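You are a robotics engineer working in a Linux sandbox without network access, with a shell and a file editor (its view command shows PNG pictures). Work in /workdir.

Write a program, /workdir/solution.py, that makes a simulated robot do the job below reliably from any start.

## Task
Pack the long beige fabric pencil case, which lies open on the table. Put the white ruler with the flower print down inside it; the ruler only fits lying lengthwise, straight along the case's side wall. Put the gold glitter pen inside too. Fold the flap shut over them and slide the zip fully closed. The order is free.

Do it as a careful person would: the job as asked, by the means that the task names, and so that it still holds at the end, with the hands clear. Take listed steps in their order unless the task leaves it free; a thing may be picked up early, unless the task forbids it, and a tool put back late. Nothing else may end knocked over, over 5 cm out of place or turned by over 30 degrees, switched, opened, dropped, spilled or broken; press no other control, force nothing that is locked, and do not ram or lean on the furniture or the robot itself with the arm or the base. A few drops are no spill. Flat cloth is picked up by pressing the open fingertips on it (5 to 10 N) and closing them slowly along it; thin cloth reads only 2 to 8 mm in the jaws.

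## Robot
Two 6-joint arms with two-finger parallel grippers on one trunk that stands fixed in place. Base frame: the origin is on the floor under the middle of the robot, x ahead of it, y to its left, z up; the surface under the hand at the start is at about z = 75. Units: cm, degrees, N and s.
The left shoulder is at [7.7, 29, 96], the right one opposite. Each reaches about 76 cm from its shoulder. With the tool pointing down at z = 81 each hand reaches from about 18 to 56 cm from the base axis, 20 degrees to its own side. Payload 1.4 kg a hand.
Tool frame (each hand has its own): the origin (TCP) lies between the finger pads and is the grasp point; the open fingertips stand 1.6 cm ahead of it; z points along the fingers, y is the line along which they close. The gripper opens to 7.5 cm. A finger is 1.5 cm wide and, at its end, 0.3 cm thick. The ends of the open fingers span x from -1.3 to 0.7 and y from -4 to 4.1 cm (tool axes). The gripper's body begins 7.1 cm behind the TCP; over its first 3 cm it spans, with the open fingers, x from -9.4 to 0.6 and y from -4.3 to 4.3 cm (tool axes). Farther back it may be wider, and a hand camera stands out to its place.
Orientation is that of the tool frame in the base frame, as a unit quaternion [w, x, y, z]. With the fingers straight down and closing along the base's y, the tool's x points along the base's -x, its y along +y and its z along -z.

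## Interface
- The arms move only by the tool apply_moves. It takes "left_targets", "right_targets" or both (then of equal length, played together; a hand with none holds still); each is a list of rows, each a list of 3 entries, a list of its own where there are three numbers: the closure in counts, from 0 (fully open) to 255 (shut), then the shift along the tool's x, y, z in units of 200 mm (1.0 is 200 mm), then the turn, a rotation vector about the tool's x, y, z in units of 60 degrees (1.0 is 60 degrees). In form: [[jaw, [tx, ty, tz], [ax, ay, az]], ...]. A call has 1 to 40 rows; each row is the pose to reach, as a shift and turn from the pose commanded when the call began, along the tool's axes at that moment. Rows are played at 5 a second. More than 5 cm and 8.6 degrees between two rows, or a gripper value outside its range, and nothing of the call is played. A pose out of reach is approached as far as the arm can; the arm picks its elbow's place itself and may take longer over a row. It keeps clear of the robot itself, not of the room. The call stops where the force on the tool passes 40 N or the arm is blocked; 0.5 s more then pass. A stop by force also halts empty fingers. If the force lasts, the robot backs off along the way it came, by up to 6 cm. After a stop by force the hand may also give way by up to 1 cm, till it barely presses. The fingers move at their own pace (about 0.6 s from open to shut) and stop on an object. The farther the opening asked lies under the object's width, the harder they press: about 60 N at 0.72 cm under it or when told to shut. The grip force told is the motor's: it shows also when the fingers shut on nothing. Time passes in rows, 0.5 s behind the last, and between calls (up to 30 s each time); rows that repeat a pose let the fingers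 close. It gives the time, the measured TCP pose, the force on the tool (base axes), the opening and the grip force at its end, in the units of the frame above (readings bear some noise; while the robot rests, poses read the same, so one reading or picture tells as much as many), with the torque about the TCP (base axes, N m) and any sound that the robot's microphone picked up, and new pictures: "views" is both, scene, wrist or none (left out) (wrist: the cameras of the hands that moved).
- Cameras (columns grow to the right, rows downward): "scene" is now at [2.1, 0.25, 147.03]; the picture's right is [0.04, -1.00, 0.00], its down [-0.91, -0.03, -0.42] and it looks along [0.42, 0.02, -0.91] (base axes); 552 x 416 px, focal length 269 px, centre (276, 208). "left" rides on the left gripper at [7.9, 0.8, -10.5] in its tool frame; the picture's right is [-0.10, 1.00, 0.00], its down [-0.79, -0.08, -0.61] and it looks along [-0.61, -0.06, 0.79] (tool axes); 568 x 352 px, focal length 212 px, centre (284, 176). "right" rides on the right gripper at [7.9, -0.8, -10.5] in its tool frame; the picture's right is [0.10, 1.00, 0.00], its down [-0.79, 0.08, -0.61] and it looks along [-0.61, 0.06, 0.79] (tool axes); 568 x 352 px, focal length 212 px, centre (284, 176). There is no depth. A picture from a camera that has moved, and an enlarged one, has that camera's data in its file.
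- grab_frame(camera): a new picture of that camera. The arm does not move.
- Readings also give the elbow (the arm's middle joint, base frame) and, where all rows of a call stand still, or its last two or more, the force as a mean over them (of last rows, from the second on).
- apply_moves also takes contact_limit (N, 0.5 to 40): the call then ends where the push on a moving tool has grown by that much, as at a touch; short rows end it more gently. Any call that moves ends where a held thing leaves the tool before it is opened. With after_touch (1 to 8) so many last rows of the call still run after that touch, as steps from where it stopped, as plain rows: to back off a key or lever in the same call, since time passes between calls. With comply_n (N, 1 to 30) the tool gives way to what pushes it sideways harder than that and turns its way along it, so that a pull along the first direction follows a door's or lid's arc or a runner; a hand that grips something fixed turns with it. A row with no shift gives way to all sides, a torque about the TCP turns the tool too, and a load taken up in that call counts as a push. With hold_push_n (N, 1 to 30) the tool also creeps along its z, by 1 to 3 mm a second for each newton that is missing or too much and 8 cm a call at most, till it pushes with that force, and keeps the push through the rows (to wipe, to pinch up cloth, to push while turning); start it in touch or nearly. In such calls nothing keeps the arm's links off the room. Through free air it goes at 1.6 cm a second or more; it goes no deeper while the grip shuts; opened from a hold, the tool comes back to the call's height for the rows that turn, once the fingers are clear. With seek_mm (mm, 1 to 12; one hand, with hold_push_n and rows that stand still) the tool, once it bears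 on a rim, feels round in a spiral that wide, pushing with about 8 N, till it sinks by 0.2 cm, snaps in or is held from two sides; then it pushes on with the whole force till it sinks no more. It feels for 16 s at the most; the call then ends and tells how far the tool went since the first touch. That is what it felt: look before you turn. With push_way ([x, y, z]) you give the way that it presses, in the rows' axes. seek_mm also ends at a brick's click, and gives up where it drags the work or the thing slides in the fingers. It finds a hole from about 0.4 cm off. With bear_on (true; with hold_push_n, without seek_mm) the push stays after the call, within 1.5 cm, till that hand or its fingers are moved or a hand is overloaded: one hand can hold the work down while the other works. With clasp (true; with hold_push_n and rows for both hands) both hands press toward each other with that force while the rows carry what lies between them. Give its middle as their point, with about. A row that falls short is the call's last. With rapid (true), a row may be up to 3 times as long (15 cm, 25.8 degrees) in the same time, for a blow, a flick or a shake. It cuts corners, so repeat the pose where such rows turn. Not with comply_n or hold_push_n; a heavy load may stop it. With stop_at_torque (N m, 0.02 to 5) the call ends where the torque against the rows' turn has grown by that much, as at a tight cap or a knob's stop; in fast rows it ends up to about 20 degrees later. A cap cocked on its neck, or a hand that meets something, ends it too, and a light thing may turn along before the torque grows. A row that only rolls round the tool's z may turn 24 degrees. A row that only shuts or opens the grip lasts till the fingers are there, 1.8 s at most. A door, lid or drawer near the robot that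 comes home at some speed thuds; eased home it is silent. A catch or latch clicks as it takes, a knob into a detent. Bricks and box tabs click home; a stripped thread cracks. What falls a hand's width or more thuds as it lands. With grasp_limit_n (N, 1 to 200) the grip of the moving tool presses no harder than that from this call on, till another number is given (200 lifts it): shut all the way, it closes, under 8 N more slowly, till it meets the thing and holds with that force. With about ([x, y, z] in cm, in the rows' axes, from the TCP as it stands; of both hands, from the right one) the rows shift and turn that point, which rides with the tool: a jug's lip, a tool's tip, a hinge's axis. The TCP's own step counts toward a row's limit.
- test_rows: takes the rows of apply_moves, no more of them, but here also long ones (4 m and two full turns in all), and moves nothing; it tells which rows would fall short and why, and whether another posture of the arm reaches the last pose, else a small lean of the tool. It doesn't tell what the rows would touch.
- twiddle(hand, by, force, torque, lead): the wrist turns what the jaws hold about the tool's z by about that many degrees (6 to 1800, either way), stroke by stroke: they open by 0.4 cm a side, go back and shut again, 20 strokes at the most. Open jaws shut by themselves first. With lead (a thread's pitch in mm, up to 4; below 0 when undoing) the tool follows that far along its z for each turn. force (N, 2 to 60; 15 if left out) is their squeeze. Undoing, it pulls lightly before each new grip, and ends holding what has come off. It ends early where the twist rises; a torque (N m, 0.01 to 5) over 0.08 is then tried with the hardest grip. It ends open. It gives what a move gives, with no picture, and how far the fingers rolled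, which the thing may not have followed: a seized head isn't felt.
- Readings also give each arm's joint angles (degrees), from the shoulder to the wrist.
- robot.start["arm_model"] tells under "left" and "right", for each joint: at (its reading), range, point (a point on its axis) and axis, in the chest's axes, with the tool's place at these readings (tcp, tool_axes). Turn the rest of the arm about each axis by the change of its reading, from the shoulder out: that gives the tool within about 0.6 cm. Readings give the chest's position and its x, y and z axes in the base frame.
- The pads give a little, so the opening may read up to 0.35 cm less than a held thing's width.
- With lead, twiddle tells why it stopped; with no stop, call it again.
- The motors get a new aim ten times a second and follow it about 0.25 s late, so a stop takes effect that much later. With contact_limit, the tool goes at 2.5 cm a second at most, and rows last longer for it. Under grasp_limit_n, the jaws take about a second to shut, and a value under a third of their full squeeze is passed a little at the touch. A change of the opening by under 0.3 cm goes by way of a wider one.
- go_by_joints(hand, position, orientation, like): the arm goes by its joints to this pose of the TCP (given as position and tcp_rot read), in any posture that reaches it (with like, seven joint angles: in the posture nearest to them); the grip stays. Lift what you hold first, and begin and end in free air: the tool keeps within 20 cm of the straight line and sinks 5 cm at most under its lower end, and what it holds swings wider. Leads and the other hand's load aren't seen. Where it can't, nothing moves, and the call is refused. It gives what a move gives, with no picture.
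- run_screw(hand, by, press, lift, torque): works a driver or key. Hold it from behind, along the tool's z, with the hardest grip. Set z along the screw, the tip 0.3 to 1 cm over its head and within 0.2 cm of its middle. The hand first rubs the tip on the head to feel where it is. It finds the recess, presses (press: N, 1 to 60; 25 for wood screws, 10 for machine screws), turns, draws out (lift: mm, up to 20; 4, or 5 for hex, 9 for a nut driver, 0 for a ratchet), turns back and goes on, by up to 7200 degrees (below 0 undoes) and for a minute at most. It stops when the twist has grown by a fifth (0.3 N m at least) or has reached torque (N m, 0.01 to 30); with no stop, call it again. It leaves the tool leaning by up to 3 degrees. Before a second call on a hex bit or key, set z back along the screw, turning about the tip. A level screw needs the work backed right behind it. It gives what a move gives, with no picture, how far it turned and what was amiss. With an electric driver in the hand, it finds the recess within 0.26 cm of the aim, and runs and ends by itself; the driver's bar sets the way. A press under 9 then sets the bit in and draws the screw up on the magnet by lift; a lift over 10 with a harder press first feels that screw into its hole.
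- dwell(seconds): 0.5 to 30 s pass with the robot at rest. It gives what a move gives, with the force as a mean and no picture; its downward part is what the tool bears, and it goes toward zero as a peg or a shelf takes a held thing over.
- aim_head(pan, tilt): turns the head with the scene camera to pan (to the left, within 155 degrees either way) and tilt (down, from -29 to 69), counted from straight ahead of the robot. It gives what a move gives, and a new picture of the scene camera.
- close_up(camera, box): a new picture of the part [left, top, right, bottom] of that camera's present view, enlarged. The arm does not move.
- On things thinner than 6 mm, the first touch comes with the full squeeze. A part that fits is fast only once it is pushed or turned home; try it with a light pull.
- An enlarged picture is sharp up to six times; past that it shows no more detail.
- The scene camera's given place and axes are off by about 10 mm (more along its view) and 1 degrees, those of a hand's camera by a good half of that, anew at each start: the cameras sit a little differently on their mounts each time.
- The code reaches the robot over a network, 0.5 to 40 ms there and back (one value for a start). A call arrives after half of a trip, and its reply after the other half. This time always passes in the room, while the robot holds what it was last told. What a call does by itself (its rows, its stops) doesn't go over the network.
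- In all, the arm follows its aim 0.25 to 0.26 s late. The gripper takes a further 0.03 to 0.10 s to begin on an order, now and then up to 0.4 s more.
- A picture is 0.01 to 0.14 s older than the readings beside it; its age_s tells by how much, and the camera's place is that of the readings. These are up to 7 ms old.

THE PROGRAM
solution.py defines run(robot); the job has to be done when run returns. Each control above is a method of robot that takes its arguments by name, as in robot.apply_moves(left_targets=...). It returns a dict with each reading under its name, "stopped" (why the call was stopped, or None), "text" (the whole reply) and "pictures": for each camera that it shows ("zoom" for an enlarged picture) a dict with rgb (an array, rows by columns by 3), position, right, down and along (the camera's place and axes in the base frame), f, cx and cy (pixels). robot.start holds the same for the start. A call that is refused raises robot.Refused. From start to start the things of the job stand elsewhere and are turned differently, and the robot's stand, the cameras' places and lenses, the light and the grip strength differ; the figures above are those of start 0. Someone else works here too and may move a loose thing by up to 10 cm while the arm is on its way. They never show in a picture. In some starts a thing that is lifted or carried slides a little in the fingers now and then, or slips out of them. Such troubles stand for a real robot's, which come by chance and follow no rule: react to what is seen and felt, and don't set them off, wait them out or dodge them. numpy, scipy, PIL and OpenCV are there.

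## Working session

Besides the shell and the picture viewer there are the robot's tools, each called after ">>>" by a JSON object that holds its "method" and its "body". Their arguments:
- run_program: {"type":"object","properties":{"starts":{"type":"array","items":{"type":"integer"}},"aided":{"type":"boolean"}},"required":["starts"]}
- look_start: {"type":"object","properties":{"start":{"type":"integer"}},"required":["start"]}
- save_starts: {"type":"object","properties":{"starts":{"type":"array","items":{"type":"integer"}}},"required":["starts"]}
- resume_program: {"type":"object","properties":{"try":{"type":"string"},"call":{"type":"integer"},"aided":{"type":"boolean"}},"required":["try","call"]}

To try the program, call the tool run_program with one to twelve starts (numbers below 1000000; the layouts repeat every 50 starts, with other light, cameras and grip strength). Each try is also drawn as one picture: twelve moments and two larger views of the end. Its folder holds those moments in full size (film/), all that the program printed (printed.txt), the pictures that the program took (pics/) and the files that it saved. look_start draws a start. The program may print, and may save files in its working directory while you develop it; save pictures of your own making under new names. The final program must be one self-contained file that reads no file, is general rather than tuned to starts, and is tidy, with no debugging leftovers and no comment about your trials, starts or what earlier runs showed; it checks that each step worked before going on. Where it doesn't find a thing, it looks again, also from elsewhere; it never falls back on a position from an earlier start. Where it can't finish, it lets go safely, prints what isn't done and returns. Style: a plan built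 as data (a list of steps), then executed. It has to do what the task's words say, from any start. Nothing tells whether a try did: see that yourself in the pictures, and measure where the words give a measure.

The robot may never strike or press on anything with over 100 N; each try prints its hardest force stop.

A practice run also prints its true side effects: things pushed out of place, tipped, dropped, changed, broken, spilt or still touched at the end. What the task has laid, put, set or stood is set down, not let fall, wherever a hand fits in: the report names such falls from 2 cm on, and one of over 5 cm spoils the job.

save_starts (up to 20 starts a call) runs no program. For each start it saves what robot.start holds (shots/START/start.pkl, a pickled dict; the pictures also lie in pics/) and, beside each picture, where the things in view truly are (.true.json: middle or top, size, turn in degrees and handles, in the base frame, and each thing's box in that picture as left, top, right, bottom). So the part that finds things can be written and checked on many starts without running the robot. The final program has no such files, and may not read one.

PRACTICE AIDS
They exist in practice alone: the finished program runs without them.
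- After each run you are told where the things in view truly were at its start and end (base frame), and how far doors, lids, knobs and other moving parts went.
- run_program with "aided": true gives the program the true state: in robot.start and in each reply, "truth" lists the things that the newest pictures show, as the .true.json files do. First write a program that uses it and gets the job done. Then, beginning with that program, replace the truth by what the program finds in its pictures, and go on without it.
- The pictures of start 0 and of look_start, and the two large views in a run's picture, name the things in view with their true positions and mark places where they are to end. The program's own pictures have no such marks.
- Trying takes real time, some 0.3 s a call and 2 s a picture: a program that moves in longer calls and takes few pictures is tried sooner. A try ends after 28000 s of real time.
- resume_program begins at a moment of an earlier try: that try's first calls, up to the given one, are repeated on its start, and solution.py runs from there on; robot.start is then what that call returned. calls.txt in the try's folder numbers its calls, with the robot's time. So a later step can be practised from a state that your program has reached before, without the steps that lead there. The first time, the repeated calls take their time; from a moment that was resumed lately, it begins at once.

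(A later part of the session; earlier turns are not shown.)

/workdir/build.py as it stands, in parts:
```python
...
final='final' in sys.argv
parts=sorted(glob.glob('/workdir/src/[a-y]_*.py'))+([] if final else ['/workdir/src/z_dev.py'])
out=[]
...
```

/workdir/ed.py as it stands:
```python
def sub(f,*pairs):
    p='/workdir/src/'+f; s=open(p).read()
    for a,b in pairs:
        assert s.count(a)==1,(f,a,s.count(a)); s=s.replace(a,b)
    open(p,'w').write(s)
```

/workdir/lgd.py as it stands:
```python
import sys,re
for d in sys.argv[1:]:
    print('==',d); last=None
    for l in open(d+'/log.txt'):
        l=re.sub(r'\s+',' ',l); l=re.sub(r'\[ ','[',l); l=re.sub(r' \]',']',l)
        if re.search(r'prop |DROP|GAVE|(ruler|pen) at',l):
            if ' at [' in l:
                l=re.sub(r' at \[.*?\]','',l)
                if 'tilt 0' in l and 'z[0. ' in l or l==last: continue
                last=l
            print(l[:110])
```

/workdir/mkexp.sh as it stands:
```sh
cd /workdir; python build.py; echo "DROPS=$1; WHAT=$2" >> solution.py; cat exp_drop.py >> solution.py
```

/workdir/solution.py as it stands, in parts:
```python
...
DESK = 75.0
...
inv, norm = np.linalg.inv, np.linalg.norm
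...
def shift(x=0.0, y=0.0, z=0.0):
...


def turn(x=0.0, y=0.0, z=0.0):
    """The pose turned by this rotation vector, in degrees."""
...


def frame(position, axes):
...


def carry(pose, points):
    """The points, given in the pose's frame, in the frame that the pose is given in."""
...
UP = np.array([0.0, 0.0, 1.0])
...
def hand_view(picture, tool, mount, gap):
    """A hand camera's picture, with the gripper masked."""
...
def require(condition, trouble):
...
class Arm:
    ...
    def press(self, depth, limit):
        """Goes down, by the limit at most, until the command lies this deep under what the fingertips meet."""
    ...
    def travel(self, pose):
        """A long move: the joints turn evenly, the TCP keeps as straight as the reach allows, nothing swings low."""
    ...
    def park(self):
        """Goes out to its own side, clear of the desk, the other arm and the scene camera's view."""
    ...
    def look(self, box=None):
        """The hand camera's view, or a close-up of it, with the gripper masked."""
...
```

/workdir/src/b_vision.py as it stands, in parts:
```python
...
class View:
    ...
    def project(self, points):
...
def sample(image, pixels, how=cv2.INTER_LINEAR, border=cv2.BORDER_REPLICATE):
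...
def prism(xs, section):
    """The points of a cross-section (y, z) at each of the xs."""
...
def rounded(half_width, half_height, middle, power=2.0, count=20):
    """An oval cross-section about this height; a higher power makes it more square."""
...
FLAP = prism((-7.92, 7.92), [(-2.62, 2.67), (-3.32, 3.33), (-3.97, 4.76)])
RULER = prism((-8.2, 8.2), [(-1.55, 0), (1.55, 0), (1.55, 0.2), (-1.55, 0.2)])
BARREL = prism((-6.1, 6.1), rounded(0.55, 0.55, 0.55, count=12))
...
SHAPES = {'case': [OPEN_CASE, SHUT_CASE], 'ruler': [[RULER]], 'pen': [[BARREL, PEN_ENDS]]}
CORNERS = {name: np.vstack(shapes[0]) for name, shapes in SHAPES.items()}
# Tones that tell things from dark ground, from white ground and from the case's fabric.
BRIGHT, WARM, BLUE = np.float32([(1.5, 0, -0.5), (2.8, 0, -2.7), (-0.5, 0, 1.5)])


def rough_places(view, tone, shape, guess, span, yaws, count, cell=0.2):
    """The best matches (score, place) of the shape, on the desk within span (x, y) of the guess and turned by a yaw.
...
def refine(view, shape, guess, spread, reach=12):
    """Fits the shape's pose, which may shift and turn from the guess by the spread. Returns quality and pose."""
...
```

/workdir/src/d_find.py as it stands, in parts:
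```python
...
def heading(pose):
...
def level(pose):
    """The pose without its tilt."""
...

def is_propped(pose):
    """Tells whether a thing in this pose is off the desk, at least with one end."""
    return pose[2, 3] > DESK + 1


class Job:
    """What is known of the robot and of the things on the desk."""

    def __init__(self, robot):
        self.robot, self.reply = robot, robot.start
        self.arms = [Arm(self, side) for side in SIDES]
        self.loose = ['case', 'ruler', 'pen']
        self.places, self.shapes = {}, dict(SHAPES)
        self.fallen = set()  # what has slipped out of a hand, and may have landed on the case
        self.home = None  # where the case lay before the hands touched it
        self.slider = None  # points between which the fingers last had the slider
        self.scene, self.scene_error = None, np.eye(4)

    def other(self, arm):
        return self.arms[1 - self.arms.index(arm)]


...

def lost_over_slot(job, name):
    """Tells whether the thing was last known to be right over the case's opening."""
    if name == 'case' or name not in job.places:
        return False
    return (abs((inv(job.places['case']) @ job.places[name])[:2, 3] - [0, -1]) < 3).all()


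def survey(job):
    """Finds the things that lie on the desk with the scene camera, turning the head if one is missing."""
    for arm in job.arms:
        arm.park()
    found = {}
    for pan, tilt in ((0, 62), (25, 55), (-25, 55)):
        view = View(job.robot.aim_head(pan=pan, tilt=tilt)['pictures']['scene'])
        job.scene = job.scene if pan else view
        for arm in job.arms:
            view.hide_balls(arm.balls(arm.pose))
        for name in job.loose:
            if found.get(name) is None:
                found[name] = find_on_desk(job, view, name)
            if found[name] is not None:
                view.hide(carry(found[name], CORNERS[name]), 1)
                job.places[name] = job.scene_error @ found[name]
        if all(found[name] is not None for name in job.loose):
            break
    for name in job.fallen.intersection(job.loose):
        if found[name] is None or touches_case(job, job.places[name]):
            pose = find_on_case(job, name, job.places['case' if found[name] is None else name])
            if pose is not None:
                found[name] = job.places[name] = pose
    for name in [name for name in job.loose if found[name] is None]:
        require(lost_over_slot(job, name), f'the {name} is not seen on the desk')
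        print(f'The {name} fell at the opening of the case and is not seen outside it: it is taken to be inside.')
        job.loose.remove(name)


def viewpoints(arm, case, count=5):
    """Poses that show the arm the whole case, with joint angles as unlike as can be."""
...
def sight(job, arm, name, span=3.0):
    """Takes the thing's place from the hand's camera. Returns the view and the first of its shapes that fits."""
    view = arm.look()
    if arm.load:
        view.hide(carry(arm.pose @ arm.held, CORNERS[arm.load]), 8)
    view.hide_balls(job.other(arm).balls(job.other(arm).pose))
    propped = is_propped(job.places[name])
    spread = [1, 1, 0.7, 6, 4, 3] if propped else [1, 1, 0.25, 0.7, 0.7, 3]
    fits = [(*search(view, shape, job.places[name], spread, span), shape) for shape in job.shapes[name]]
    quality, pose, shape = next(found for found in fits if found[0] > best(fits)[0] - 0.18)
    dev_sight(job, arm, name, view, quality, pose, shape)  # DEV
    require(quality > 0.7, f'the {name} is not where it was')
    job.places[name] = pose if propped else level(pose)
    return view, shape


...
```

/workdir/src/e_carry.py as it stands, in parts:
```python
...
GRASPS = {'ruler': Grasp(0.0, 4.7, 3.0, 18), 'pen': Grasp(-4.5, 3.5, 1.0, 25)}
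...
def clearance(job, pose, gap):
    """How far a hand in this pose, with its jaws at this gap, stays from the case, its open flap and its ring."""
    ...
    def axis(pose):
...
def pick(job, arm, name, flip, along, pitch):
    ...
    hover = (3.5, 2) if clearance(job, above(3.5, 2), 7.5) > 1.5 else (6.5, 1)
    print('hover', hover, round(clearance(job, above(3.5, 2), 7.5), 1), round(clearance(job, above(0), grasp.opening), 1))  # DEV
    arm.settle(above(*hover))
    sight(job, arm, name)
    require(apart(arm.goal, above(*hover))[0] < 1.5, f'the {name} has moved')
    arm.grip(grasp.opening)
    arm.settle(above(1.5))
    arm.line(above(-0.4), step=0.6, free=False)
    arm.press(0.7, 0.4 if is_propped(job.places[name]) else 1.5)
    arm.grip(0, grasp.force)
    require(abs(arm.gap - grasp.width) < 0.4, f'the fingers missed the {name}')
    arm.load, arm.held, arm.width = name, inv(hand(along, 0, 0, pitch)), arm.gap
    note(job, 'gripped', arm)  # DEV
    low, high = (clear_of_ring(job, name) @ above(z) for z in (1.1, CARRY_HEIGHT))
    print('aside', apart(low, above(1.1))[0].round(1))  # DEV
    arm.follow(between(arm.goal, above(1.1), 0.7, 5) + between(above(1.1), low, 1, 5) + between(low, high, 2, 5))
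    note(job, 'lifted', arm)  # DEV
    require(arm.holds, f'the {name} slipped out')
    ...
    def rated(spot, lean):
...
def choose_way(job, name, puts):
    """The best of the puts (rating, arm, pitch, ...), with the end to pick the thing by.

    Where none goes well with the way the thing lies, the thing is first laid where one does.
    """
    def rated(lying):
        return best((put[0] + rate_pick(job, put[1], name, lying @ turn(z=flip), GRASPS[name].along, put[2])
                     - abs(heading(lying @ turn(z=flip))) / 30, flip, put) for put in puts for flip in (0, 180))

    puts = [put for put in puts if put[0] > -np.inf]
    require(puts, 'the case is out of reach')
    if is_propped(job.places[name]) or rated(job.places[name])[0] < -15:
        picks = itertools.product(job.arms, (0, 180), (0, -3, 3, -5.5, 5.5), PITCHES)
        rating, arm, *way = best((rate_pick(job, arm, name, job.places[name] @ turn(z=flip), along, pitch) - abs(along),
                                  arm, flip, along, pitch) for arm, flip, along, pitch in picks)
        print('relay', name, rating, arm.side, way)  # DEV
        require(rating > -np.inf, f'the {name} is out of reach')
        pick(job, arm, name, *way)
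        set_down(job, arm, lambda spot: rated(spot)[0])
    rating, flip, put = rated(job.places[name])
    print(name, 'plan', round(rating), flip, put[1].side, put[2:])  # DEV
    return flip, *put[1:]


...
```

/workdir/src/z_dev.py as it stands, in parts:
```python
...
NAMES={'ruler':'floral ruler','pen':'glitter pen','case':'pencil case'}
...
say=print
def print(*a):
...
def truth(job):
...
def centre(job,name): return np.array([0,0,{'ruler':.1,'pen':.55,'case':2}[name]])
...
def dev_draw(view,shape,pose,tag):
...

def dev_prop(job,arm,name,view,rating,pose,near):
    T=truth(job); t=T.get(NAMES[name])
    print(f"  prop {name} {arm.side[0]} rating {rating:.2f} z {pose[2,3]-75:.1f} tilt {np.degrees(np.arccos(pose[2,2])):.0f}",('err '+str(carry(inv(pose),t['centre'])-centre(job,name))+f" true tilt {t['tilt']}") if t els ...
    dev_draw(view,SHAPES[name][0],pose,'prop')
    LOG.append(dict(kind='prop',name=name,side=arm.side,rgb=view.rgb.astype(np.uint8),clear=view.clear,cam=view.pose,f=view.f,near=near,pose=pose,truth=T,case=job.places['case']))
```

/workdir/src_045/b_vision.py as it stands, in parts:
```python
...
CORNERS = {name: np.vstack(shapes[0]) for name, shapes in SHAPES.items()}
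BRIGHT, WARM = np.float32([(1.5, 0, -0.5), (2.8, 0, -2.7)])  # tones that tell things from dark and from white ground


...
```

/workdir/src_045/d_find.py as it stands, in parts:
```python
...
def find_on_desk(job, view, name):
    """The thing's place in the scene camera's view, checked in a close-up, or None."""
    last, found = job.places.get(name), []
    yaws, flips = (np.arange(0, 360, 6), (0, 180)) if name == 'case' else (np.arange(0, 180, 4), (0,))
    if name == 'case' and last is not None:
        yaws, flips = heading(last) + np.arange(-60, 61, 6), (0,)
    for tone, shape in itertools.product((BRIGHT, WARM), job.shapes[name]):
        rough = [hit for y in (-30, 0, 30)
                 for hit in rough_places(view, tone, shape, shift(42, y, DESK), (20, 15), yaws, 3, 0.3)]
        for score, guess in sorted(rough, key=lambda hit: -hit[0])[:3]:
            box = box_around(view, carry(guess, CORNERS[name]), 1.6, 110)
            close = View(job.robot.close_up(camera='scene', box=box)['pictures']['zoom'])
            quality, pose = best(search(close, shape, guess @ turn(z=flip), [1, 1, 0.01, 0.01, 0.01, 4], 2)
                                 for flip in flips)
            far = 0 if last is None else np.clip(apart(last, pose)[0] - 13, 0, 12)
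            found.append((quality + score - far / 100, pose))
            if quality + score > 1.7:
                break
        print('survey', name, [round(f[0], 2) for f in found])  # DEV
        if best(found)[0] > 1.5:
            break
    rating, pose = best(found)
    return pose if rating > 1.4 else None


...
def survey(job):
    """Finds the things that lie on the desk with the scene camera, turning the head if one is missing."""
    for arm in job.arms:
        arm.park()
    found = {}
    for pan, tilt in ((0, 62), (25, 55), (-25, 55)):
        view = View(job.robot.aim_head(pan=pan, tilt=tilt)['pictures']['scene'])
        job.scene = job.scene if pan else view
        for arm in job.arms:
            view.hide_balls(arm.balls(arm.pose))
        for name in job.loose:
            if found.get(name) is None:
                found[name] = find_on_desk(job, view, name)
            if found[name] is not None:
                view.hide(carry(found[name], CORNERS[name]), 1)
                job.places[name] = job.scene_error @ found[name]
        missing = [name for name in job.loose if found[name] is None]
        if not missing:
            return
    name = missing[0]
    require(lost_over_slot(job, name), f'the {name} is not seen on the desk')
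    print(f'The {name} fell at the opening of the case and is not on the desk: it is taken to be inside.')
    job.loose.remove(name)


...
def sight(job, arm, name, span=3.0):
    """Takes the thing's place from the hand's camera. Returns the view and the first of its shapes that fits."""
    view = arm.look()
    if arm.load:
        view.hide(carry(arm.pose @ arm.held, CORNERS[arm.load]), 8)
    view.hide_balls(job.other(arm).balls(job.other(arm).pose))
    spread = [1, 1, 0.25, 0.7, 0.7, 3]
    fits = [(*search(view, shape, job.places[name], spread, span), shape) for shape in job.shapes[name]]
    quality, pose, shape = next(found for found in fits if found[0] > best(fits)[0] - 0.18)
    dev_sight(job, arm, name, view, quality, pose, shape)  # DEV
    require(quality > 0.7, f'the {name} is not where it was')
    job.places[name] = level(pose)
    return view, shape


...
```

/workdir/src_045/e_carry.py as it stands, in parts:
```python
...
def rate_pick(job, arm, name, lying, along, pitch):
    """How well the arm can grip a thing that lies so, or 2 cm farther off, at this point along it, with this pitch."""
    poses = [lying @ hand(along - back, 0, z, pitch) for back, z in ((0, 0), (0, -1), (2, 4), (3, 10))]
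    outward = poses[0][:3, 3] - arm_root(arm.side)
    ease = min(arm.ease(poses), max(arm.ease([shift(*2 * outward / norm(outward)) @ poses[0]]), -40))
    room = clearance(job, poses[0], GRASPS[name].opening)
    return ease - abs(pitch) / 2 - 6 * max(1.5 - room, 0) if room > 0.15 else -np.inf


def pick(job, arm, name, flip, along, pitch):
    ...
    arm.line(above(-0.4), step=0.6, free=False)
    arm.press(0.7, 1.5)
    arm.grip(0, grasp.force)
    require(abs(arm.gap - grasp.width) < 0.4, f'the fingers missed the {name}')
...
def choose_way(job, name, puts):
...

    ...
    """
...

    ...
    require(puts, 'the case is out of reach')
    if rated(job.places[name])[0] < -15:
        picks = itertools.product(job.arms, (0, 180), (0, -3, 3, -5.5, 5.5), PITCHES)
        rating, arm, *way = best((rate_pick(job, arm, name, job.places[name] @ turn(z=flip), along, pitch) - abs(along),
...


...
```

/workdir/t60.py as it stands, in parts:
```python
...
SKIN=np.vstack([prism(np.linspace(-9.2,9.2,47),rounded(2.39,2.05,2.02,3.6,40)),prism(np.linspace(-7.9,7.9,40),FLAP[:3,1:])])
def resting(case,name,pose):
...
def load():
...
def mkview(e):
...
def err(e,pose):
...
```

```bash
cd /workdir && cp src_045/*.py src/ && python - <<'E'
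from ed import sub
sub('b_vision.py',
('''BRIGHT, WARM = np.float32([(1.5, 0, -0.5), (2.8, 0, -2.7)])  # tones that tell things from dark and from white ground
''','''# Tones that tell things from dark ground, from white ground and from the case's fabric.
BRIGHT, WARM, BLUE = np.float32([(1.5, 0, -0.5), (2.8, 0, -2.7), (-0.5, 0, 1.5)])
'''),
('''RULER = prism(''','''SKIN = np.vstack([prism(np.linspace(-9.2, 9.2, 47), rounded(2.39, 2.05, 2.02, 3.6, 40)),
                  prism(np.linspace(-7.9, 7.9, 40), FLAP[:3, 1:])])  # points all over the open case
RULER = prism('''))
sub('d_find.py',
('''class Job:
''','''def is_propped(pose):
    """Tells whether a thing in this pose is off the desk, at least with one end."""
    return pose[2, 3] > DESK + 1


class Job:
'''),
('''def lost_over_slot(''','''def resting(case, pose):
    """The pose that the ruler takes if it is let down from this one onto the desk and the case."""
    flat = shift(*pose[:2, 3], DESK) @ turn(z=heading(pose))
    skin = carry(inv(flat) @ case, SKIN)
    under = np.vstack([skin[(abs(skin) < RULER.max(0))[:, :2].all(1)], RULER * [1, 1, 0]])
    slopes = np.mgrid[-0.6:0.6:41j, -0.3:0.3:7j].reshape(2, -1).T
    heights = (under[:, 2] - slopes @ under[:, :2].T).max(1) + 0.2 * norm(slopes, axis=1)
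    tilt, roll = np.degrees(np.arctan(slopes[heights.argmin()]))
    return flat @ shift(z=heights.min()) @ turn(y=-tilt) @ turn(x=roll)


def ruler_fits(view, case, near):
    """Fits (quality, pose) of the ruler to white things near this place, as it would rest there."""
    eye, margins = view.pose[:3, 3], prism(range(-7, 8), [(-1.25, 0.2), (1.25, 0.2)])
    for _, flat in rough_places(view, BLUE, [RULER + 2.5 * UP], shift(*near[:2, 3], DESK), (13, 13), range(0, 180, 4), 3):
        ray = flat[:3, 3] + 2.5 * UP - eye
        for height in DESK + np.array([0, 1.5, 2.5, 3.5, 4.5]):
            guess = frame(eye + ray * (height - eye[2]) / ray[2], flat[:3, :3])
            guess = resting(case, guess) if height > DESK else guess
            if abs(guess[2, 3] - height) < 0.9:
                quality, pose = refine(view, [RULER], guess, [1.5, 1, 0.25, 4, 2, 4])
                red, _, blue = np.median(sample(view.soft, view.project(carry(pose, margins))), 0)
                if blue > 0.85 * red:
                    yield quality, pose


def find_at_case(job, places):
    """If the ruler may have landed on the case at one of these places, its pose as a hand's camera shows it."""
    case = job.places['case']
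    axes = [carry(inv(case) @ pose, prism(range(-8, 9, 2), [(0, 0)])) for pose in places]
    near = [pose for pose, axis in zip(places, axes) if (abs(axis[:, :2] - [1.5, -0.8]) < [14, 7]).all(1).any()]
    for arm in job.arms if near else []:
        with contextlib.suppress(Trouble):
            arm.travel(viewpoints(arm, shift(*near[0][:2, 3], DESK + 2), 1)[0])
            view = arm.look()
            arm.park()
            quality, pose = max(ruler_fits(view, case, near[0]), key=lambda found: found[0], default=(0, case))
            dev_prop(job, arm, 'ruler', view, quality, pose, near[0])  # DEV
            if quality > 0.8:
                return pose if is_propped(pose) else level(pose)
    return None


def lost_over_slot('''),
('''    """Finds the things that lie on the desk with the scene camera, turning the head if one is missing."""
''','''    """Finds the loose things with the scene camera, turning the head if one is missing."""
'''),
('''    found = {}
    for pan''','''    found, last = {}, dict(job.places)
    for pan'''),
('''        missing = [name for name in job.loose if found[name] is None]
        if not missing:
            return
    name = missing[0]
    require(lost_over_slot(job, name), f'the {name} is not seen on the desk')
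    print(f'The {name} fell at the opening of the case and is not on the desk: it is taken to be inside.')
    job.loose.remove(name)
''','''        if all(found[name] is not None for name in job.loose):
            break
    if job.home is not None and 'ruler' in job.loose:
        pose = find_at_case(job, [job.places['ruler'], last['ruler']])
        if pose is not None:
            found['ruler'] = job.places['ruler'] = pose
    for name in [name for name in job.loose if found[name] is None]:
        require(lost_over_slot(job, name), f'the {name} is not seen on the desk')
        print(f'The {name} fell at the opening of the case and is not on the desk: it is taken to be inside.')
        job.loose.remove(name)
'''),
('''    spread = [1, 1, 0.25, 0.7, 0.7, 3]
''','''    propped = is_propped(job.places[name])
    spread = [1, 1, 0.4, 5, 2, 3] if propped else [1, 1, 0.25, 0.7, 0.7, 3]
'''),
('''    job.places[name] = level(pose)
''','''    job.places[name] = pose if propped else level(pose)
'''))
sub('e_carry.py',
('''    arm.press(0.7, 1.5)
''','''    arm.press(0.7, 0.4 if is_propped(job.places[name]) else 1.5)
'''),
('''    if rated(job.places[name])[0] < -15:
''','''    if is_propped(job.places[name]) or rated(job.places[name])[0] < -15:
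'''),
('''    Where none goes well with the way the thing lies, the thing is first laid where one does.
''','''    Where the thing rests on the case, or none goes well with the way it lies, it is first laid where one does.
'''),
('''    room = clearance(job, poses[0], GRASPS[name].opening)
    return ease - abs(pitch) / 2 - 6 * max(1.5 - room, 0) if room > 0.15 else -np.inf
''','''    room, above = (clearance(job, shift(z=z) @ poses[0], GRASPS[name].opening) for z in (0, 1.5 * is_propped(lying)))
    return ease - abs(pitch) / 2 - 6 * max(1.5 - room, 0) if above > 0.15 else -np.inf
'''))
open('src/z_dev.py','a').write('''
def dev_prop(job,arm,name,view,rating,pose,near):
    T=truth(job); t=T.get(NAMES[name])
    print(f"  prop {name} {arm.side[0]} rating {rating:.2f} z {pose[2,3]-75:.1f} tilt {np.degrees(np.arccos(pose[2,2])):.0f}",('err '+str(carry(inv(pose),t['centre'])-centre(job,name))+f" true tilt {t['tilt']}") if t else '')
    dev_draw(view,SHAPES[name][0],pose,'prop')
    LOG.append(dict(kind='prop',name=name,side=arm.side,rgb=view.rgb.astype(np.uint8),clear=view.clear,cam=view.pose,f=view.f,near=near,pose=pose,truth=T,case=job.places['case']))
''')
E
sed -i "s/print('survey', name, \[round(f\[0\], 2) for f in found\])/print('survey', name, np.round([f[0] for f in found], 2))/" src/d_find.py
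grep -n "is_propped\|job.places\[" src/*.py | grep -n "'case'\] =\|name\] =" ; bash mkexp.sh 7 "['ruler']"; cat > t62.py <<'E'
from t60 import load,mkview,err
from solution import *
for e in load():
    if e['name']!='ruler': continue
    q,p=max(ruler_fits(mkview(e),e['case'],e['near']),key=lambda f:f[0],default=(0,e['case']))
    say(e['id'],f"z{e['t']['centre'][2]-75:.1f} q{q:.2f}",err(e,p).round(1),end='; ')
E
python t62.py
```

```text
5:src/d_find.py:140:                job.places[name] = job.scene_error @ found[name]
12:src/d_find.py:224:    job.places[name] = pose if propped else level(pose)
18:src/e_carry.py:46:    job.places[name] = job.places[name] @ turn(z=flip)
21:src/e_carry.py:104:    arm.load, job.places[name] = None, spot
43:src/g_close.py:262:        job.places['case'] = job.home
048/17/2 z0.1 q0.82 [ 0.3  0.3 -0. ]; 048/17/5 z0.1 q0.00 [-4.3  9.3 -0. ]; 048/17/11 z0.1 q0.00 [-4.3  9.3 -0. ]; 048/23/4 z0.1 q0.97 [ 0.4 -0.2 -0.1]; 048/23/7 z0.1 q1.00 [ 0.2  0.1 -0. ]; 048/23/10 z0.1 q1.00 [ 0.7 -0.5 -0.1]; 048/23/13 z0.1 q1.00 [ 0.2 -0.3 -0. ]; 048/23/16 z0.1 q1.00 [ 0.1 -0.2 -0. ]; 048/28/2 z2.5 q0.94 [-0.1  0.4 -0.2]; 048/28/9 z0.1 q1.00 [-0.2  0.3 -0. ]; 048/28/16 z0.1 q1.00 [-0.1  0.4 -0.1]; 048/34/2 z0.1 q1.00 [ 0.   0.4 -0.1]; 048/34/5 z4.6 q0.94 [ 0.1  0.4 -0.3]; 048/34/10 z2.5 q0.70 [ 0.1  0.7 -2.4]; 048/34/11 z2.5 q0.71 [-1.4 -0.7 -2.4]; 048/46/2 z0.1 q1.00 [-0.1  0.1 -0.1]; 048/46/5 z4.4 q1.00 [-0.2  0.4 -0.1]; 048/5/2 z0.1 q1.00 [-0.2  0.1 -0.1]; 048/5/5 z0.1 q1.00 [-0.4  0.2 -0.1]; 048/5/16 z0.1 q1.00 [-0.4  0.3 -0.1]; 048/5/19 z4.3 q1.00 [-0.5  0.1 -0.3]; 
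```

```bash
cd /workdir && python - <<'E'
from ed import sub
sub('d_find.py',("    propped = is_propped(job.places[name])\n","    propped = name == 'ruler' and is_propped(job.places[name])\n"))
E
bash mkexp.sh 7 "['ruler']"
```

```text
(no output)
```

>>> {"method": "run_program", "body": {"starts": [46,23,34,5,17,28], "aided": true}}

```text
start 46: the program ran to its end; ended at 578 s after 475 calls; force stops 0; side effects: ruler is still touched; picture: runs/049_start46/film.png
truly, at the start (base frame, cm): floral ruler middle [37.1, 18.6, 75.1], turned 124.0 degrees; pencil case top [43.7, 7.4, 75.3], turned -175.0 degrees; glitter pen middle [33.5, -10.8, 75.6], turned 99.0 degrees; pencil case flap middle [43.4, 10.6, 78.9], turned to 110.0 degrees (shut 0.0, open 110.0); key ring middle [32.6, 6.7, 76.9], turned to -0.2 degrees (shut -5.0, open 110.0); pencil case middle [43.7, 7.4, 77.0], turned -175.0 degrees; zebra bookmark middle [63.3, -17.1, 76.5], turned -90.0 degrees; bird bookmark middle [65.2, -11.5, 76.5], turned -90.0 degrees
truly, at the end (base frame, cm): floral ruler middle [43.2, 12.8, 84.5], turned 78.0 degrees; pencil case top [43.9, 7.8, 75.3], turned -174.0 degrees; glitter pen middle [33.5, -10.8, 75.6], turned 99.0 degrees; pencil case flap middle [43.6, 10.9, 78.9], turned to 110.0 degrees (shut 0.0, open 110.0); pencil case middle [43.9, 7.8, 77.0], turned -174.0 degrees; key ring middle [32.9, 7.0, 76.8], turned to -0.9 degrees (shut -5.0, open 110.0); bird bookmark middle [65.2, -11.5, 76.5], turned -90.0 degrees; pen button middle [34.6, -18.1, 75.5], slid to -0.0 (shut 0.0, open 0.4); ink pad middle [80.0, 21.6, 75.8], turned -90.0 degrees; zebra bookmark middle [63.3, -17.1, 76.5], turned -90.0 degrees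; wrapped notebook middle [67.4, -15.1, 75.8], turned -90.0 degrees; ink pad middle [80.0, 33.2, 75.8], turned -90.0 degrees; heart corner bookmark middle [73.1, -18.5, 76.6], turned -90.0 degrees; pencil middle [69.2, -23.4, 75.4], turned -180.0 degrees; highlighter middle [79.2, -15.9, 75.6], turned -90.0 degrees
truly, parts that move: pencil case flap turns from 0 (shut) to 110 (open) degrees: 110 at the start, 110 to 110 on the way, 110 at the end; key ring turns from -5 (shut) to 110 (open) degrees: -0.2 at the start, -0.9 to -0.2 on the way, -0.9 at the end; stapler arm turns from 0 (shut) to 9 (open) degrees: -0 at the start, -0 to -0 on the way, -0 at the end; pencil case zip slides from 0 (shut) to 160 (open) mm: 160 at the start, 160 to 160 on the way, 160 at the end; pen button slides from 0 (shut) to 4 (open) mm: -0 at the start, -0 to -0 on the way, -0 at the end; letter scale tare button slides from 0 (shut) to 2 (open) mm: -0 at the start, -0 to -0 on the way, -0 at the end; top pedestal drawer slides from 0 (shut) to 455 (open) mm: 0 at the start, 0 to 0 on the way, 0 at the end

start 23: the program ran to its end; ended at 742 s after 623 calls; force stops 0; side effects: ruler is still touched; picture: runs/049_start23/film.png
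truly, at the start (base frame, cm): floral ruler middle [39.8, 26.4, 75.1], turned -94.0 degrees; pencil case top [46.5, 2.5, 75.3], turned -166.0 degrees; glitter pen middle [52.7, -18.0, 75.6], turned -105.0 degrees; pencil case flap middle [45.7, 5.6, 78.9], turned to 110.0 degrees (shut 0.0, open 110.0); key ring middle [35.7, 0.1, 76.9], turned to -0.2 degrees (shut -5.0, open 110.0); pencil case middle [46.5, 2.5, 77.0], turned -166.0 degrees; zebra bookmark middle [63.3, -17.1, 76.5], turned -90.0 degrees; bird bookmark middle [65.2, -11.5, 76.5], turned -90.0 degrees
truly, at the end (base frame, cm): floral ruler middle [45.4, -0.7, 83.0], turned 17.0 degrees; pencil case top [46.0, 3.0, 75.3], turned -153.0 degrees; glitter pen middle [52.7, -18.0, 75.6], turned -105.0 degrees; pencil case flap middle [44.5, 5.9, 78.9], turned to 110.0 degrees (shut 0.0, open 110.0); pencil case zip middle [52.7, 6.5, 79.5], slid to 16.0 (shut 0.0, open 16.0); pencil case middle [46.0, 3.0, 77.0], turned -153.0 degrees; key ring middle [36.0, -1.7, 76.8], turned to -1.8 degrees (shut -5.0, open 110.0); pen button middle [54.6, -10.9, 75.5], slid to -0.0 (shut 0.0, open 0.4); bird bookmark middle [65.2, -11.5, 76.5], turned -90.0 degrees; zebra bookmark middle [63.3, -17.1, 76.5], turned -90.0 degrees; wrapped notebook middle [67.4, -15.1, 75.8], turned -90.0 degrees; tape dispenser middle [71.0, 11.5, 78.6], turned -4.0 degrees; metal feather bookmark middle [74.6, -12.3, 76.6], turned -90.0 degrees; pencil middle [69.2, -23.4, 75.4], turned -180.0 degrees; heart corner bookmark middle [73.1, -18.5, 76.6], turned -90.0 degrees; wrapped craft mat middle [63.1, -28.9, 75.1], turned -91.0 degrees
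truly, parts that move: pencil case flap turns from 0 (shut) to 110 (open) degrees: 110 at the start, 110 to 110 on the way, 110 at the end; key ring turns from -5 (shut) to 110 (open) degrees: -0.2 at the start, -1.8 to -0.2 on the way, -1.8 at the end; stapler arm turns from 0 (shut) to 9 (open) degrees: -0 at the start, -0 to -0 on the way, -0 at the end; pencil case zip slides from 0 (shut) to 160 (open) mm: 160 at the start, 160 to 160 on the way, 160 at the end; pen button slides from 0 (shut) to 4 (open) mm: -0 at the start, -0 to -0 on the way, -0 at the end; letter scale tare button slides from 0 (shut) to 2 (open) mm: -0 at the start, -0 to -0 on the way, -0 at the end
[96] fetch: the left arm stopped short: stopped in row 7 (left hand): the held thing left the tool; the commande
[390] fetch: the fingers missed the ruler
[588] fetch: the left arm stopped short: stopped in row 11 (left hand): the held thing left the tool; the command

start 34: the program ran to its end; ended at 533 s after 443 calls; force stops 0; side effects: none; picture: runs/049_start34/film.png
truly, at the start (base frame, cm): floral ruler middle [35.4, 25.2, 75.1], turned 105.0 degrees; pencil case top [34.4, 4.5, 75.3], turned -151.0 degrees; glitter pen middle [40.7, -17.4, 75.6], turned -147.0 degrees; pencil case flap middle [32.9, 7.3, 78.9], turned to 110.0 degrees (shut 0.0, open 110.0); pencil case zip middle [41.0, 8.1, 79.5], slid to 16.0 (shut 0.0, open 16.0); key ring middle [24.5, -0.6, 76.9], turned to -0.2 degrees (shut -5.0, open 110.0); pencil case middle [34.4, 4.5, 77.0], turned -151.0 degrees; rubber stamp middle [55.0, 44.0, 78.9], turned -90.0 degrees; tape dispenser middle [66.0, 11.5, 78.6], turned -4.0 degrees; zebra bookmark middle [58.3, -17.2, 76.5],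 turned -90.0 degrees; bird bookmark middle [60.2, -11.6, 76.5], turned -90.0 degrees; letter scale tare button middle [62.9, 42.5, 76.9], slid to -0.0 (shut 0.0, open 0.2); wrapped notebook middle [62.4, -15.1, 75.8], turned -90.0 degrees
truly, at the end (base frame, cm): floral ruler middle [48.8, 4.3, 75.1], turned -61.0 degrees; pencil case top [34.5, 4.2, 75.3], turned -152.0 degrees; glitter pen middle [40.7, -17.4, 75.6], turned -147.0 degrees; pencil case flap middle [33.1, 7.0, 78.9], turned to 110.0 degrees (shut 0.0, open 110.0); pencil case zip middle [41.2, 7.7, 79.5], slid to 15.9 (shut 0.0, open 16.0); pencil case middle [34.5, 4.2, 77.0], turned -152.0 degrees; pen button middle [46.9, -13.4, 75.5], slid to -0.0 (shut 0.0, open 0.4); tape dispenser middle [66.0, 11.5, 78.6], turned -4.0 degrees; bird bookmark middle [60.2, -11.6, 76.5], turned -90.0 degrees; zebra bookmark middle [58.3, -17.2, 76.5], turned -90.0 degrees; wrapped notebook middle [62.4, -15.1, 75.8], turned -90.0 degrees; metal feather bookmark middle [69.6, -12.4, 76.6], turned -90.0 degrees; ink pad middle [75.0, 21.6, 75.8], turned -90.0 degrees; heart corner bookmark middle [68.1, -18.6, 76.6], turned -90.0 degrees; highlighter cap middle [74.2, -10.6, 75.6], turned -90.0 degrees; pencil middle [64.2, -23.4, 75.4], turned -180.0 degrees
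truly, parts that move: pencil case flap turns from 0 (shut) to 110 (open) degrees: 110 at the start, 110 to 110 on the way, 110 at the end; pencil case zip slides from 0 (shut) to 160 (open) mm: 160 at the start, 159 to 160 on the way, 159 at the end; key ring turns from -5 (shut) to 110 (open) degrees: -0.2 at the start, -0.4 to -0.2 on the way, -0.4 at the end; letter scale tare button slides from 0 (shut) to 2 (open) mm: -0 at the start, -0 to -0 on the way, -0 at the end; stapler arm turns from 0 (shut) to 9 (open) degrees: -0 at the start, -0 to -0 on the way, -0 at the end; pen button slides from 0 (shut) to 4 (open) mm: -0 at the start, -0 to -0 on the way, -0 at the end
[97] fetch: the left arm stopped short: stopped in row 19 (left hand): the held thing left the tool; the command
[365] fetch: the ruler is not seen on the desk
[403] fetch: the ruler is not seen on the desk
[442] fetch: the ruler is not seen on the desk
[480] fetch: the ruler is not seen on the desk
[530] fetch: the right arm stopped short: stopped in row 7 (right hand): the held thing left the tool; the comman
GAVE UP 2

start 5: the program ran to its end; ended at 433 s after 358 calls; force stops 0; side effects: none; picture: runs/049_start5/film.png
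truly, at the start (base frame, cm): floral ruler middle [32.7, 14.5, 75.1], turned 145.0 degrees; pencil case top [46.3, -1.4, 75.3], turned 157.0 degrees; glitter pen middle [31.0, -15.2, 75.6], turned 76.0 degrees; pencil case flap middle [47.5, 1.5, 78.9], turned to 110.0 degrees (shut 0.0, open 110.0); key ring middle [36.2, 3.2, 76.9], turned to -0.2 degrees (shut -5.0, open 110.0); pencil case middle [46.3, -1.4, 77.0], turned 157.0 degrees
truly, at the end (base frame, cm): floral ruler middle [39.4, -2.5, 75.1], turned 65.0 degrees; pencil case top [46.0, -0.9, 75.3], turned 156.0 degrees; glitter pen middle [31.0, -15.2, 75.6], turned 76.0 degrees; pencil case flap middle [47.3, 2.0, 78.9], turned to 110.0 degrees (shut 0.0, open 110.0); pen button middle [29.2, -22.3, 75.5], slid to -0.0 (shut 0.0, open 0.4); rubber stamp middle [60.0, 49.0, 78.9], turned -90.0 degrees
truly, parts that move: pencil case flap turns from 0 (shut) to 110 (open) degrees: 110 at the start, 110 to 110 on the way, 110 at the end; key ring turns from -5 (shut) to 110 (open) degrees: -0.2 at the start, -0.6 to -0.2 on the way, -0.6 at the end; pencil case zip slides from 0 (shut) to 160 (open) mm: 160 at the start, 160 to 160 on the way, 160 at the end; pen button slides from 0 (shut) to 4 (open) mm: -0 at the start, -0 to -0 on the way, -0 at the end; stapler arm turns from 0 (shut) to 9 (open) degrees: -0 at the start, -0 to -0 on the way, -0 at the end
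[360] fetch: the ruler is out of reach
[378] fetch: the ruler is out of reach
[395] fetch: the ruler is out of reach
[412] fetch: the ruler is out of reach
[429] fetch: the ruler is out of reach
GAVE UP 4

start 17: the program ran to its end; ended at 391 s after 313 calls; force stops 0; side effects: none; picture: runs/049_start17/film.png
truly, at the start (base frame, cm): floral ruler middle [32.8, 8.1, 75.1], turned 29.0 degrees; pencil case top [48.3, -9.2, 75.3], turned 109.0 degrees; glitter pen middle [40.6, -27.8, 75.6], turned 87.0 degrees; pencil case flap middle [51.3, -8.2, 78.9], turned to 110.0 degrees (shut 0.0, open 110.0); key ring middle [45.1, 1.4, 76.9], turned to -0.2 degrees (shut -5.0, open 110.0); pencil case middle [48.3, -9.2, 77.0], turned 109.0 degrees; wrapped craft mat middle [63.1, -28.9, 75.1], turned -91.0 degrees; zebra bookmark middle [63.3, -17.2, 76.5], turned -90.0 degrees; bear sticky note pack middle [62.6, -38.0, 75.2], turned -90.0 degrees; bird bookmark middle [65.2, -11.6, 76.5], turned -90.0 degrees; wrapped notebook middle [67.4, -15.1, 75.8], turned -90.0 degrees
truly, at the end (base frame, cm): floral ruler middle [45.1, -14.1, 75.1], turned -161.0 degrees; pencil case top [48.3, -9.3, 75.3], turned 109.0 degrees; glitter pen middle [40.6, -27.9, 75.6], turned 87.0 degrees; pencil case flap middle [51.3, -8.3, 78.9], turned to 110.0 degrees (shut 0.0, open 110.0); pencil case zip middle [50.8, -16.5, 79.5], slid to 16.0 (shut 0.0, open 16.0); pen button middle [40.2, -35.2, 75.5], slid to -0.0 (shut 0.0, open 0.4)
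truly, parts that move: pencil case flap turns from 0 (shut) to 110 (open) degrees: 110 at the start, 110 to 110 on the way, 110 at the end; key ring turns from -5 (shut) to 110 (open) degrees: -0.2 at the start, -0.6 to -0.2 on the way, -0.6 at the end; stapler arm turns from 0 (shut) to 9 (open) degrees: -0 at the start, -0 to -0 on the way, -0 at the end; pencil case zip slides from 0 (shut) to 160 (open) mm: 160 at the start, 160 to 160 on the way, 160 at the end; pen button slides from 0 (shut) to 4 (open) mm: -0 at the start, -0 to -0 on the way, -0 at the end
[317] fetch: the ruler is out of reach
[335] fetch: the ruler is out of reach
[352] fetch: the ruler is out of reach
[370] fetch: the ruler is out of reach
[387] fetch: the ruler is out of reach
GAVE UP 4

start 28: the program ran to its end; ended at 725 s after 568 calls; force stops 0; side effects: ruler is still touched; picture: runs/049_start28/film.png
truly, at the start (base frame, cm): floral ruler middle [47.6, 26.9, 75.1], turned 106.0 degrees; pencil case top [38.1, 3.2, 75.3], turned 172.0 degrees; glitter pen middle [31.6, -14.2, 75.6], turned -121.0 degrees; pencil case flap middle [38.5, 6.3, 78.9], turned to 110.0 degrees (shut 0.0, open 110.0); pencil case middle [38.1, 3.2, 77.0], turned 172.0 degrees; key ring middle [27.2, 5.1, 76.9], turned to -0.2 degrees (shut -5.0, open 110.0); zebra bookmark middle [58.3, -12.1, 76.5], turned -90.0 degrees; bird bookmark middle [60.2, -6.5, 76.5], turned -90.0 degrees; rubber stamp middle [55.0, 49.0, 78.9], turned -90.0 degrees; wrapped craft mat middle [58.1, -23.9, 75.1], turned -91.0 degrees; wrapped notebook middle [62.4, -10.1, 75.8], turned -90.0 degrees; stapler arm middle [55.5, 63.9, 79.1], turned to -0.0 degrees (shut 0.0, open 9.0); pencil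 middle [64.2, -18.4, 75.4], turned -180.0 degrees; stapler middle [55.5, 64.0, 76.6], turned -84.0 degrees; bear sticky note pack middle [57.6, -33.0, 75.2], turned -90.0 degrees; glue tape roller middle [64.8, -23.2, 75.7], turned -90.0 degrees
truly, at the end (base frame, cm): floral ruler middle [38.6, 8.8, 83.4], turned 71.0 degrees; pencil case top [38.1, 3.1, 75.3], turned 172.0 degrees; glitter pen middle [31.6, -14.2, 75.6], turned -121.0 degrees; pencil case flap middle [38.5, 6.2, 78.9], turned to 110.0 degrees (shut 0.0, open 110.0); pencil case zip middle [45.6, 2.0, 79.5], slid to 16.0 (shut 0.0, open 16.0); pencil case middle [38.1, 3.1, 77.0], turned 172.0 degrees; key ring middle [27.2, 4.9, 76.8], turned to -0.9 degrees (shut -5.0, open 110.0); pen button middle [35.4, -7.9, 75.5], slid to -0.0 (shut 0.0, open 0.4); tape dispenser middle [66.0, 16.5, 78.6], turned -4.0 degrees; wrapped notebook middle [62.4, -10.1, 75.8], turned -90.0 degrees; wrapped craft mat middle [58.1, -23.9, 75.1], turned -91.0 degrees; ink pad middle [75.0, 26.6, 75.8], turned -90.0 degrees; glue tape roller middle [64.8, -23.2, 75.7], turned -90.0 degrees; empty wrapper middle [81.2, 7.2, 75.1]; rubber stamp middle [55.0, 49.0, 78.9], turned -90.0 degrees
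truly, parts that move: pencil case flap turns from 0 (shut) to 110 (open) degrees: 110 at the start, 110 to 110 on the way, 110 at the end; key ring turns from -5 (shut) to 110 (open) degrees: -0.2 at the start, -0.9 to -0.2 on the way, -0.9 at the end; stapler arm turns from 0 (shut) to 9 (open) degrees: -0 at the start, -0 to -0 on the way, -0 at the end; letter scale tare button slides from 0 (shut) to 2 (open) mm: -0 at the start, -0 to -0 on the way, -0 at the end; pencil case zip slides from 0 (shut) to 160 (open) mm: 160 at the start, 160 to 160 on the way, 160 at the end; pen button slides from 0 (shut) to 4 (open) mm: -0 at the start, -0 to -0 on the way, -0 at the end
[195] fetch: the right arm stopped short: stopped in row 23 (right hand): the held thing left the tool; the comma
[293] fetch: the right arm stopped short: stopped in row 9 (right hand): the held thing left the tool; the comman
[544] fetch: the left arm stopped short: stopped in row 1 (left hand): the held thing left the tool; the commande
```

```bash
cd /workdir && python lgd.py runs/049_* | grep -v "true tilt 0" ; grep -c "true tilt 0" runs/049_*/log.txt; grep -h "true tilt 0" runs/049_*/log.txt | awk '{print $5,$7}' | tr '\n' ';'
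```

```text
== runs/049_start17
DROP 0 ruler 
 ruler in case [1.38 4.92 2.7] z[0. 5.5] yaw -41 tilt 25 
 prop ruler l rating 0.99 z 2.6 tilt 23 err [-0.09 -0.55 -0.13] true tilt 25 
DROP 1 ruler 
DROP 2 ruler 
DROP 3 ruler 
GAVE UP 
== runs/049_start23
DROP 0 ruler 
 ruler in case [0.1 -1.26 4.6] z[3.4 5.8] yaw 60 tilt 8 
 prop ruler l rating 0.99 z 4.4 tilt 9 err [0.07 0.98 0.06] true tilt 8 
DROP 1 ruler 
 ruler in case [-1.75 4.56 3.] z[0. 6.1] yaw -64 tilt 22 
 prop ruler l rating 1.00 z 2.9 tilt 22 err [0.92 0.47 -0.25] true tilt 22 
DROP 2 ruler 
DROP 3 ruler 
DROP 4 ruler 
 ruler in case [7.28 0.12 4.1] z[2.9 5.3] yaw -47 tilt 9 
 prop ruler l rating 1.00 z 4.2 tilt 4 err [0.83 0.26 -0.13] true tilt 9 
DROP 5 ruler 
 ruler in case [-2.06 -1.65 4.6] z[3.7 5.5] yaw 35 tilt 8 
 prop ruler l rating 0.97 z 4.4 tilt 6 err [-0.4 1.17 0.04] true tilt 8 
== runs/049_start28
DROP 0 ruler 
 ruler in case [0.56 -3.25 4.9] z[4.7 5.1] yaw -24 tilt 1 
 prop ruler l rating 0.96 z 4.7 tilt 5 err [-0.14 -0.41 0.04] true tilt 1 
 ruler in case [4.56 -2.29 4.7] z[3.7 5.7] yaw -37 tilt 8 
 prop ruler l rating 0.96 z 4.5 tilt 8 err [-0.06 -0.43 0.07] true tilt 8 
 ruler in case [1.66 6.9 2.5] z[0. 5.] yaw -58 tilt 18 
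 prop ruler l rating 0.98 z 2.4 tilt 16 err [0.03 -0.51 -0.06] true tilt 18 
DROP 1 ruler 
 ruler in case [9.81 6.33 0.1] z[0. 0.2] yaw -47 tilt 180 
 prop ruler l rating 1.00 z 0.0 tilt 0 err [-0.14 -0.38 -0.02] true tilt 180 
DROP 2 ruler 
DROP 3 ruler 
DROP 4 ruler 
DROP 5 ruler 
 ruler in case [-5.63 -6.65 3.5] z[0. 7.1] yaw 89 tilt 25 
 prop ruler l rating 0.93 z 3.4 tilt 26 err [0.3 -0.29 0.09] true tilt 25 
== runs/049_start34
 ruler in case [-5.78 -7.54 3.3] z[0. 6.5] yaw -86 tilt 23 
 prop ruler l rating 0.98 z 3.5 tilt 23 err [-0.43 -0.41 -0.54] true tilt 23 
DROP 0 ruler 
DROP 1 ruler 
 ruler in case [-2.78 -2.12 4.6] z[3.4 5.9] yaw -81 tilt 8 
 prop ruler l rating 1.00 z 4.5 tilt 8 err [-0.46 -0.32 0.03] true tilt 8 
DROP 2 ruler 
 ruler in case [-12.18 2.98 3.] z[0. 5.9] yaw -18 tilt 20 
 prop ruler l rating 0.78 z 2.9 tilt 18 err [0.1 -0.3 0.08] true tilt 20 
 prop ruler r rating 0.61 z 4.0 tilt 6 err [6.13 -0.91 -0.71] true tilt 20 
 prop ruler l rating 0.77 z 2.9 tilt 18 err [0.2 -0.25 0.09] true tilt 20 
 prop ruler r rating 0.60 z 4.1 tilt 10 err [5.56 -1.01 -0.68] true tilt 20 
 prop ruler l rating 0.76 z 2.9 tilt 18 err [0.22 -0.33 0.08] true tilt 20 
 prop ruler r rating 0.60 z 4.1 tilt 0 err [6.15 -0.94 -1.22] true tilt 20 
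 prop ruler l rating 0.80 z 3.2 tilt 24 err [1.76 -0.23 0.37] true tilt 20 
 prop ruler r rating 0.62 z 4.1 tilt 11 err [5.66 -0.95 -0.63] true tilt 20 
 prop ruler l rating 0.81 z 3.2 tilt 23 err [1.74 -0.19 0.31] true tilt 20 
 ruler in case [-12.67 6.63 0.1] z[0. 0.2] yaw 1 tilt 180 
GAVE UP 
== runs/049_start46
DROP 0 ruler 
 ruler in case [-3.13 4.39 3.1] z[0. 6.2] yaw -60 tilt 23 
 prop ruler l rating 1.00 z 2.9 tilt 21 err [-0.79 -1.04 0.26] true tilt 23 
DROP 1 ruler 
 ruler in case [0.16 -1.62 4.6] z[3.4 5.7] yaw -54 tilt 8 
 prop ruler l rating 1.00 z 4.4 tilt 9 err [-0.91 -0.93 0.13] true tilt 8 
DROP 2 ruler 
 ruler in case [4.5 -3.09 4.8] z[3.7 5.9] yaw 58 tilt 7 
 prop ruler l rating 1.00 z 4.6 tilt 9 err [0.47 -1.24 0.14] true tilt 7 
DROP 3 ruler 
 ruler in case [4.6 -3.1 4.8] z[3.9 5.8] yaw -36 tilt 8 
 prop ruler l rating 1.00 z 4.6 tilt 8 err [-1.18 -0.5 0.13] true tilt 8 
DROP 4 ruler 
DROP 5 ruler 
== runs/049_start5
DROP 0 ruler 
 ruler in case [5.05 -0.14 4.4] z[3.3 5.6] yaw 55 tilt 8 
 prop ruler l rating 1.00 z 4.2 tilt 8 err [1.4 -1.01 0.06] true tilt 8 
DROP 1 ruler 
 ruler in case [-3.67 6.03 2.7] z[0. 5.5] yaw -79 tilt 19 
 prop ruler l rating 0.99 z 2.3 tilt 17 err [0.33 -1.59 0.06] true tilt 19 
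DROP 2 ruler 
DROP 3 ruler 
GAVE UP 
runs/049_start17/log.txt:7
runs/049_start23/log.txt:3
runs/049_start28/log.txt:4
runs/049_start34/log.txt:1
runs/049_start46/log.txt:2
runs/049_start5/log.txt:6
1.00 0.0;0.99 0.0;0.98 -0.0;0.98 -0.0;0.99 -0.0;0.99 -0.0;0.98 -0.0;1.00 -0.1;1.00 -0.1;1.00 -0.1;1.00 -0.1;1.00 -0.1;1.00 -0.1;1.00 -0.1;1.00 -0.0;1.00 -0.1;1.00 -0.1;1.00 -0.0;1.00 -0.0;1.00 -0.1;1.00 -0.0;1.00 -0.0;1.00 -0.0;
```

```bash
cd /workdir && cat > t63.py <<'E'
import pickle,glob
from solution import *
from multiprocessing import Pool
def items():
    for d in sorted(glob.glob('runs/04[2-5]_*')):
        try: L=pickle.load(open(d+'/log.pkl','rb'))
        except Exception: continue
        k=max([i for i,e in enumerate(L) if e.get('name')=='pen'],default=None)
        if k is None: continue
        for i in (k+1,k+2):
            e=L[i]
            if e['kind']=='sight' and e['name']=='case': yield d,i,e
def work(a):
    d,i,e=a
    v=hand_view(dict(rgb=e['rgb'],f=e['f'],cx=284,cy=176,right=e['cam'][:3,0],down=e['cam'][:3,1],along=e['cam'][:3,2],position=e['cam'][:3,3]),e['tool'],inv(e['tool'])@e['cam'],e['gap'])
    q,p=max(ruler_fits(v,e['pose'],e['pose']),key=lambda f:f[0],default=(0,e['pose']))
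    return d[5:],i,round(q,2),(inv(e['pose'])@p)[:3,3].round(1)
with Pool(8) as P: R=P.map(work,list(items()))
say(len(R)); 
for r in sorted(R,key=lambda r:-r[2])[:8]: say(*r)
E
OMP_NUM_THREADS=1 python t63.py; python - <<'E'
import cv2,glob,numpy as np
fs=sorted(glob.glob('runs/049_start34/*prop*'))[3:5]+sorted(glob.glob('runs/049_start5/*prop*'))[-1:]+sorted(glob.glob('runs/049_start17/*prop*'))[-1:]
cv2.imwrite('m.png',np.vstack([np.hstack([cv2.imread(f)[:240] for f in fs[i:i+2]]) for i in (0,2)]))
E
```

```text
44
042_start520 14 0.92 [-0.3  1.6 -0.1]
045_start770 12 0.92 [2.8 0.4 4.3]
042_start515 8 0.9 [3.6 0.5 4.1]
045_start586 9 0.87 [-1.   0.3 -0.2]
043_start527 12 0.83 [ 8.4  2.  -0.1]
043_start670 11 0.81 [-0.3  1.7  0.2]
045_start770 11 0.81 [1.1 0.3 4.1]
044_start420 13 0.73 [1.  0.9 0. ]
```

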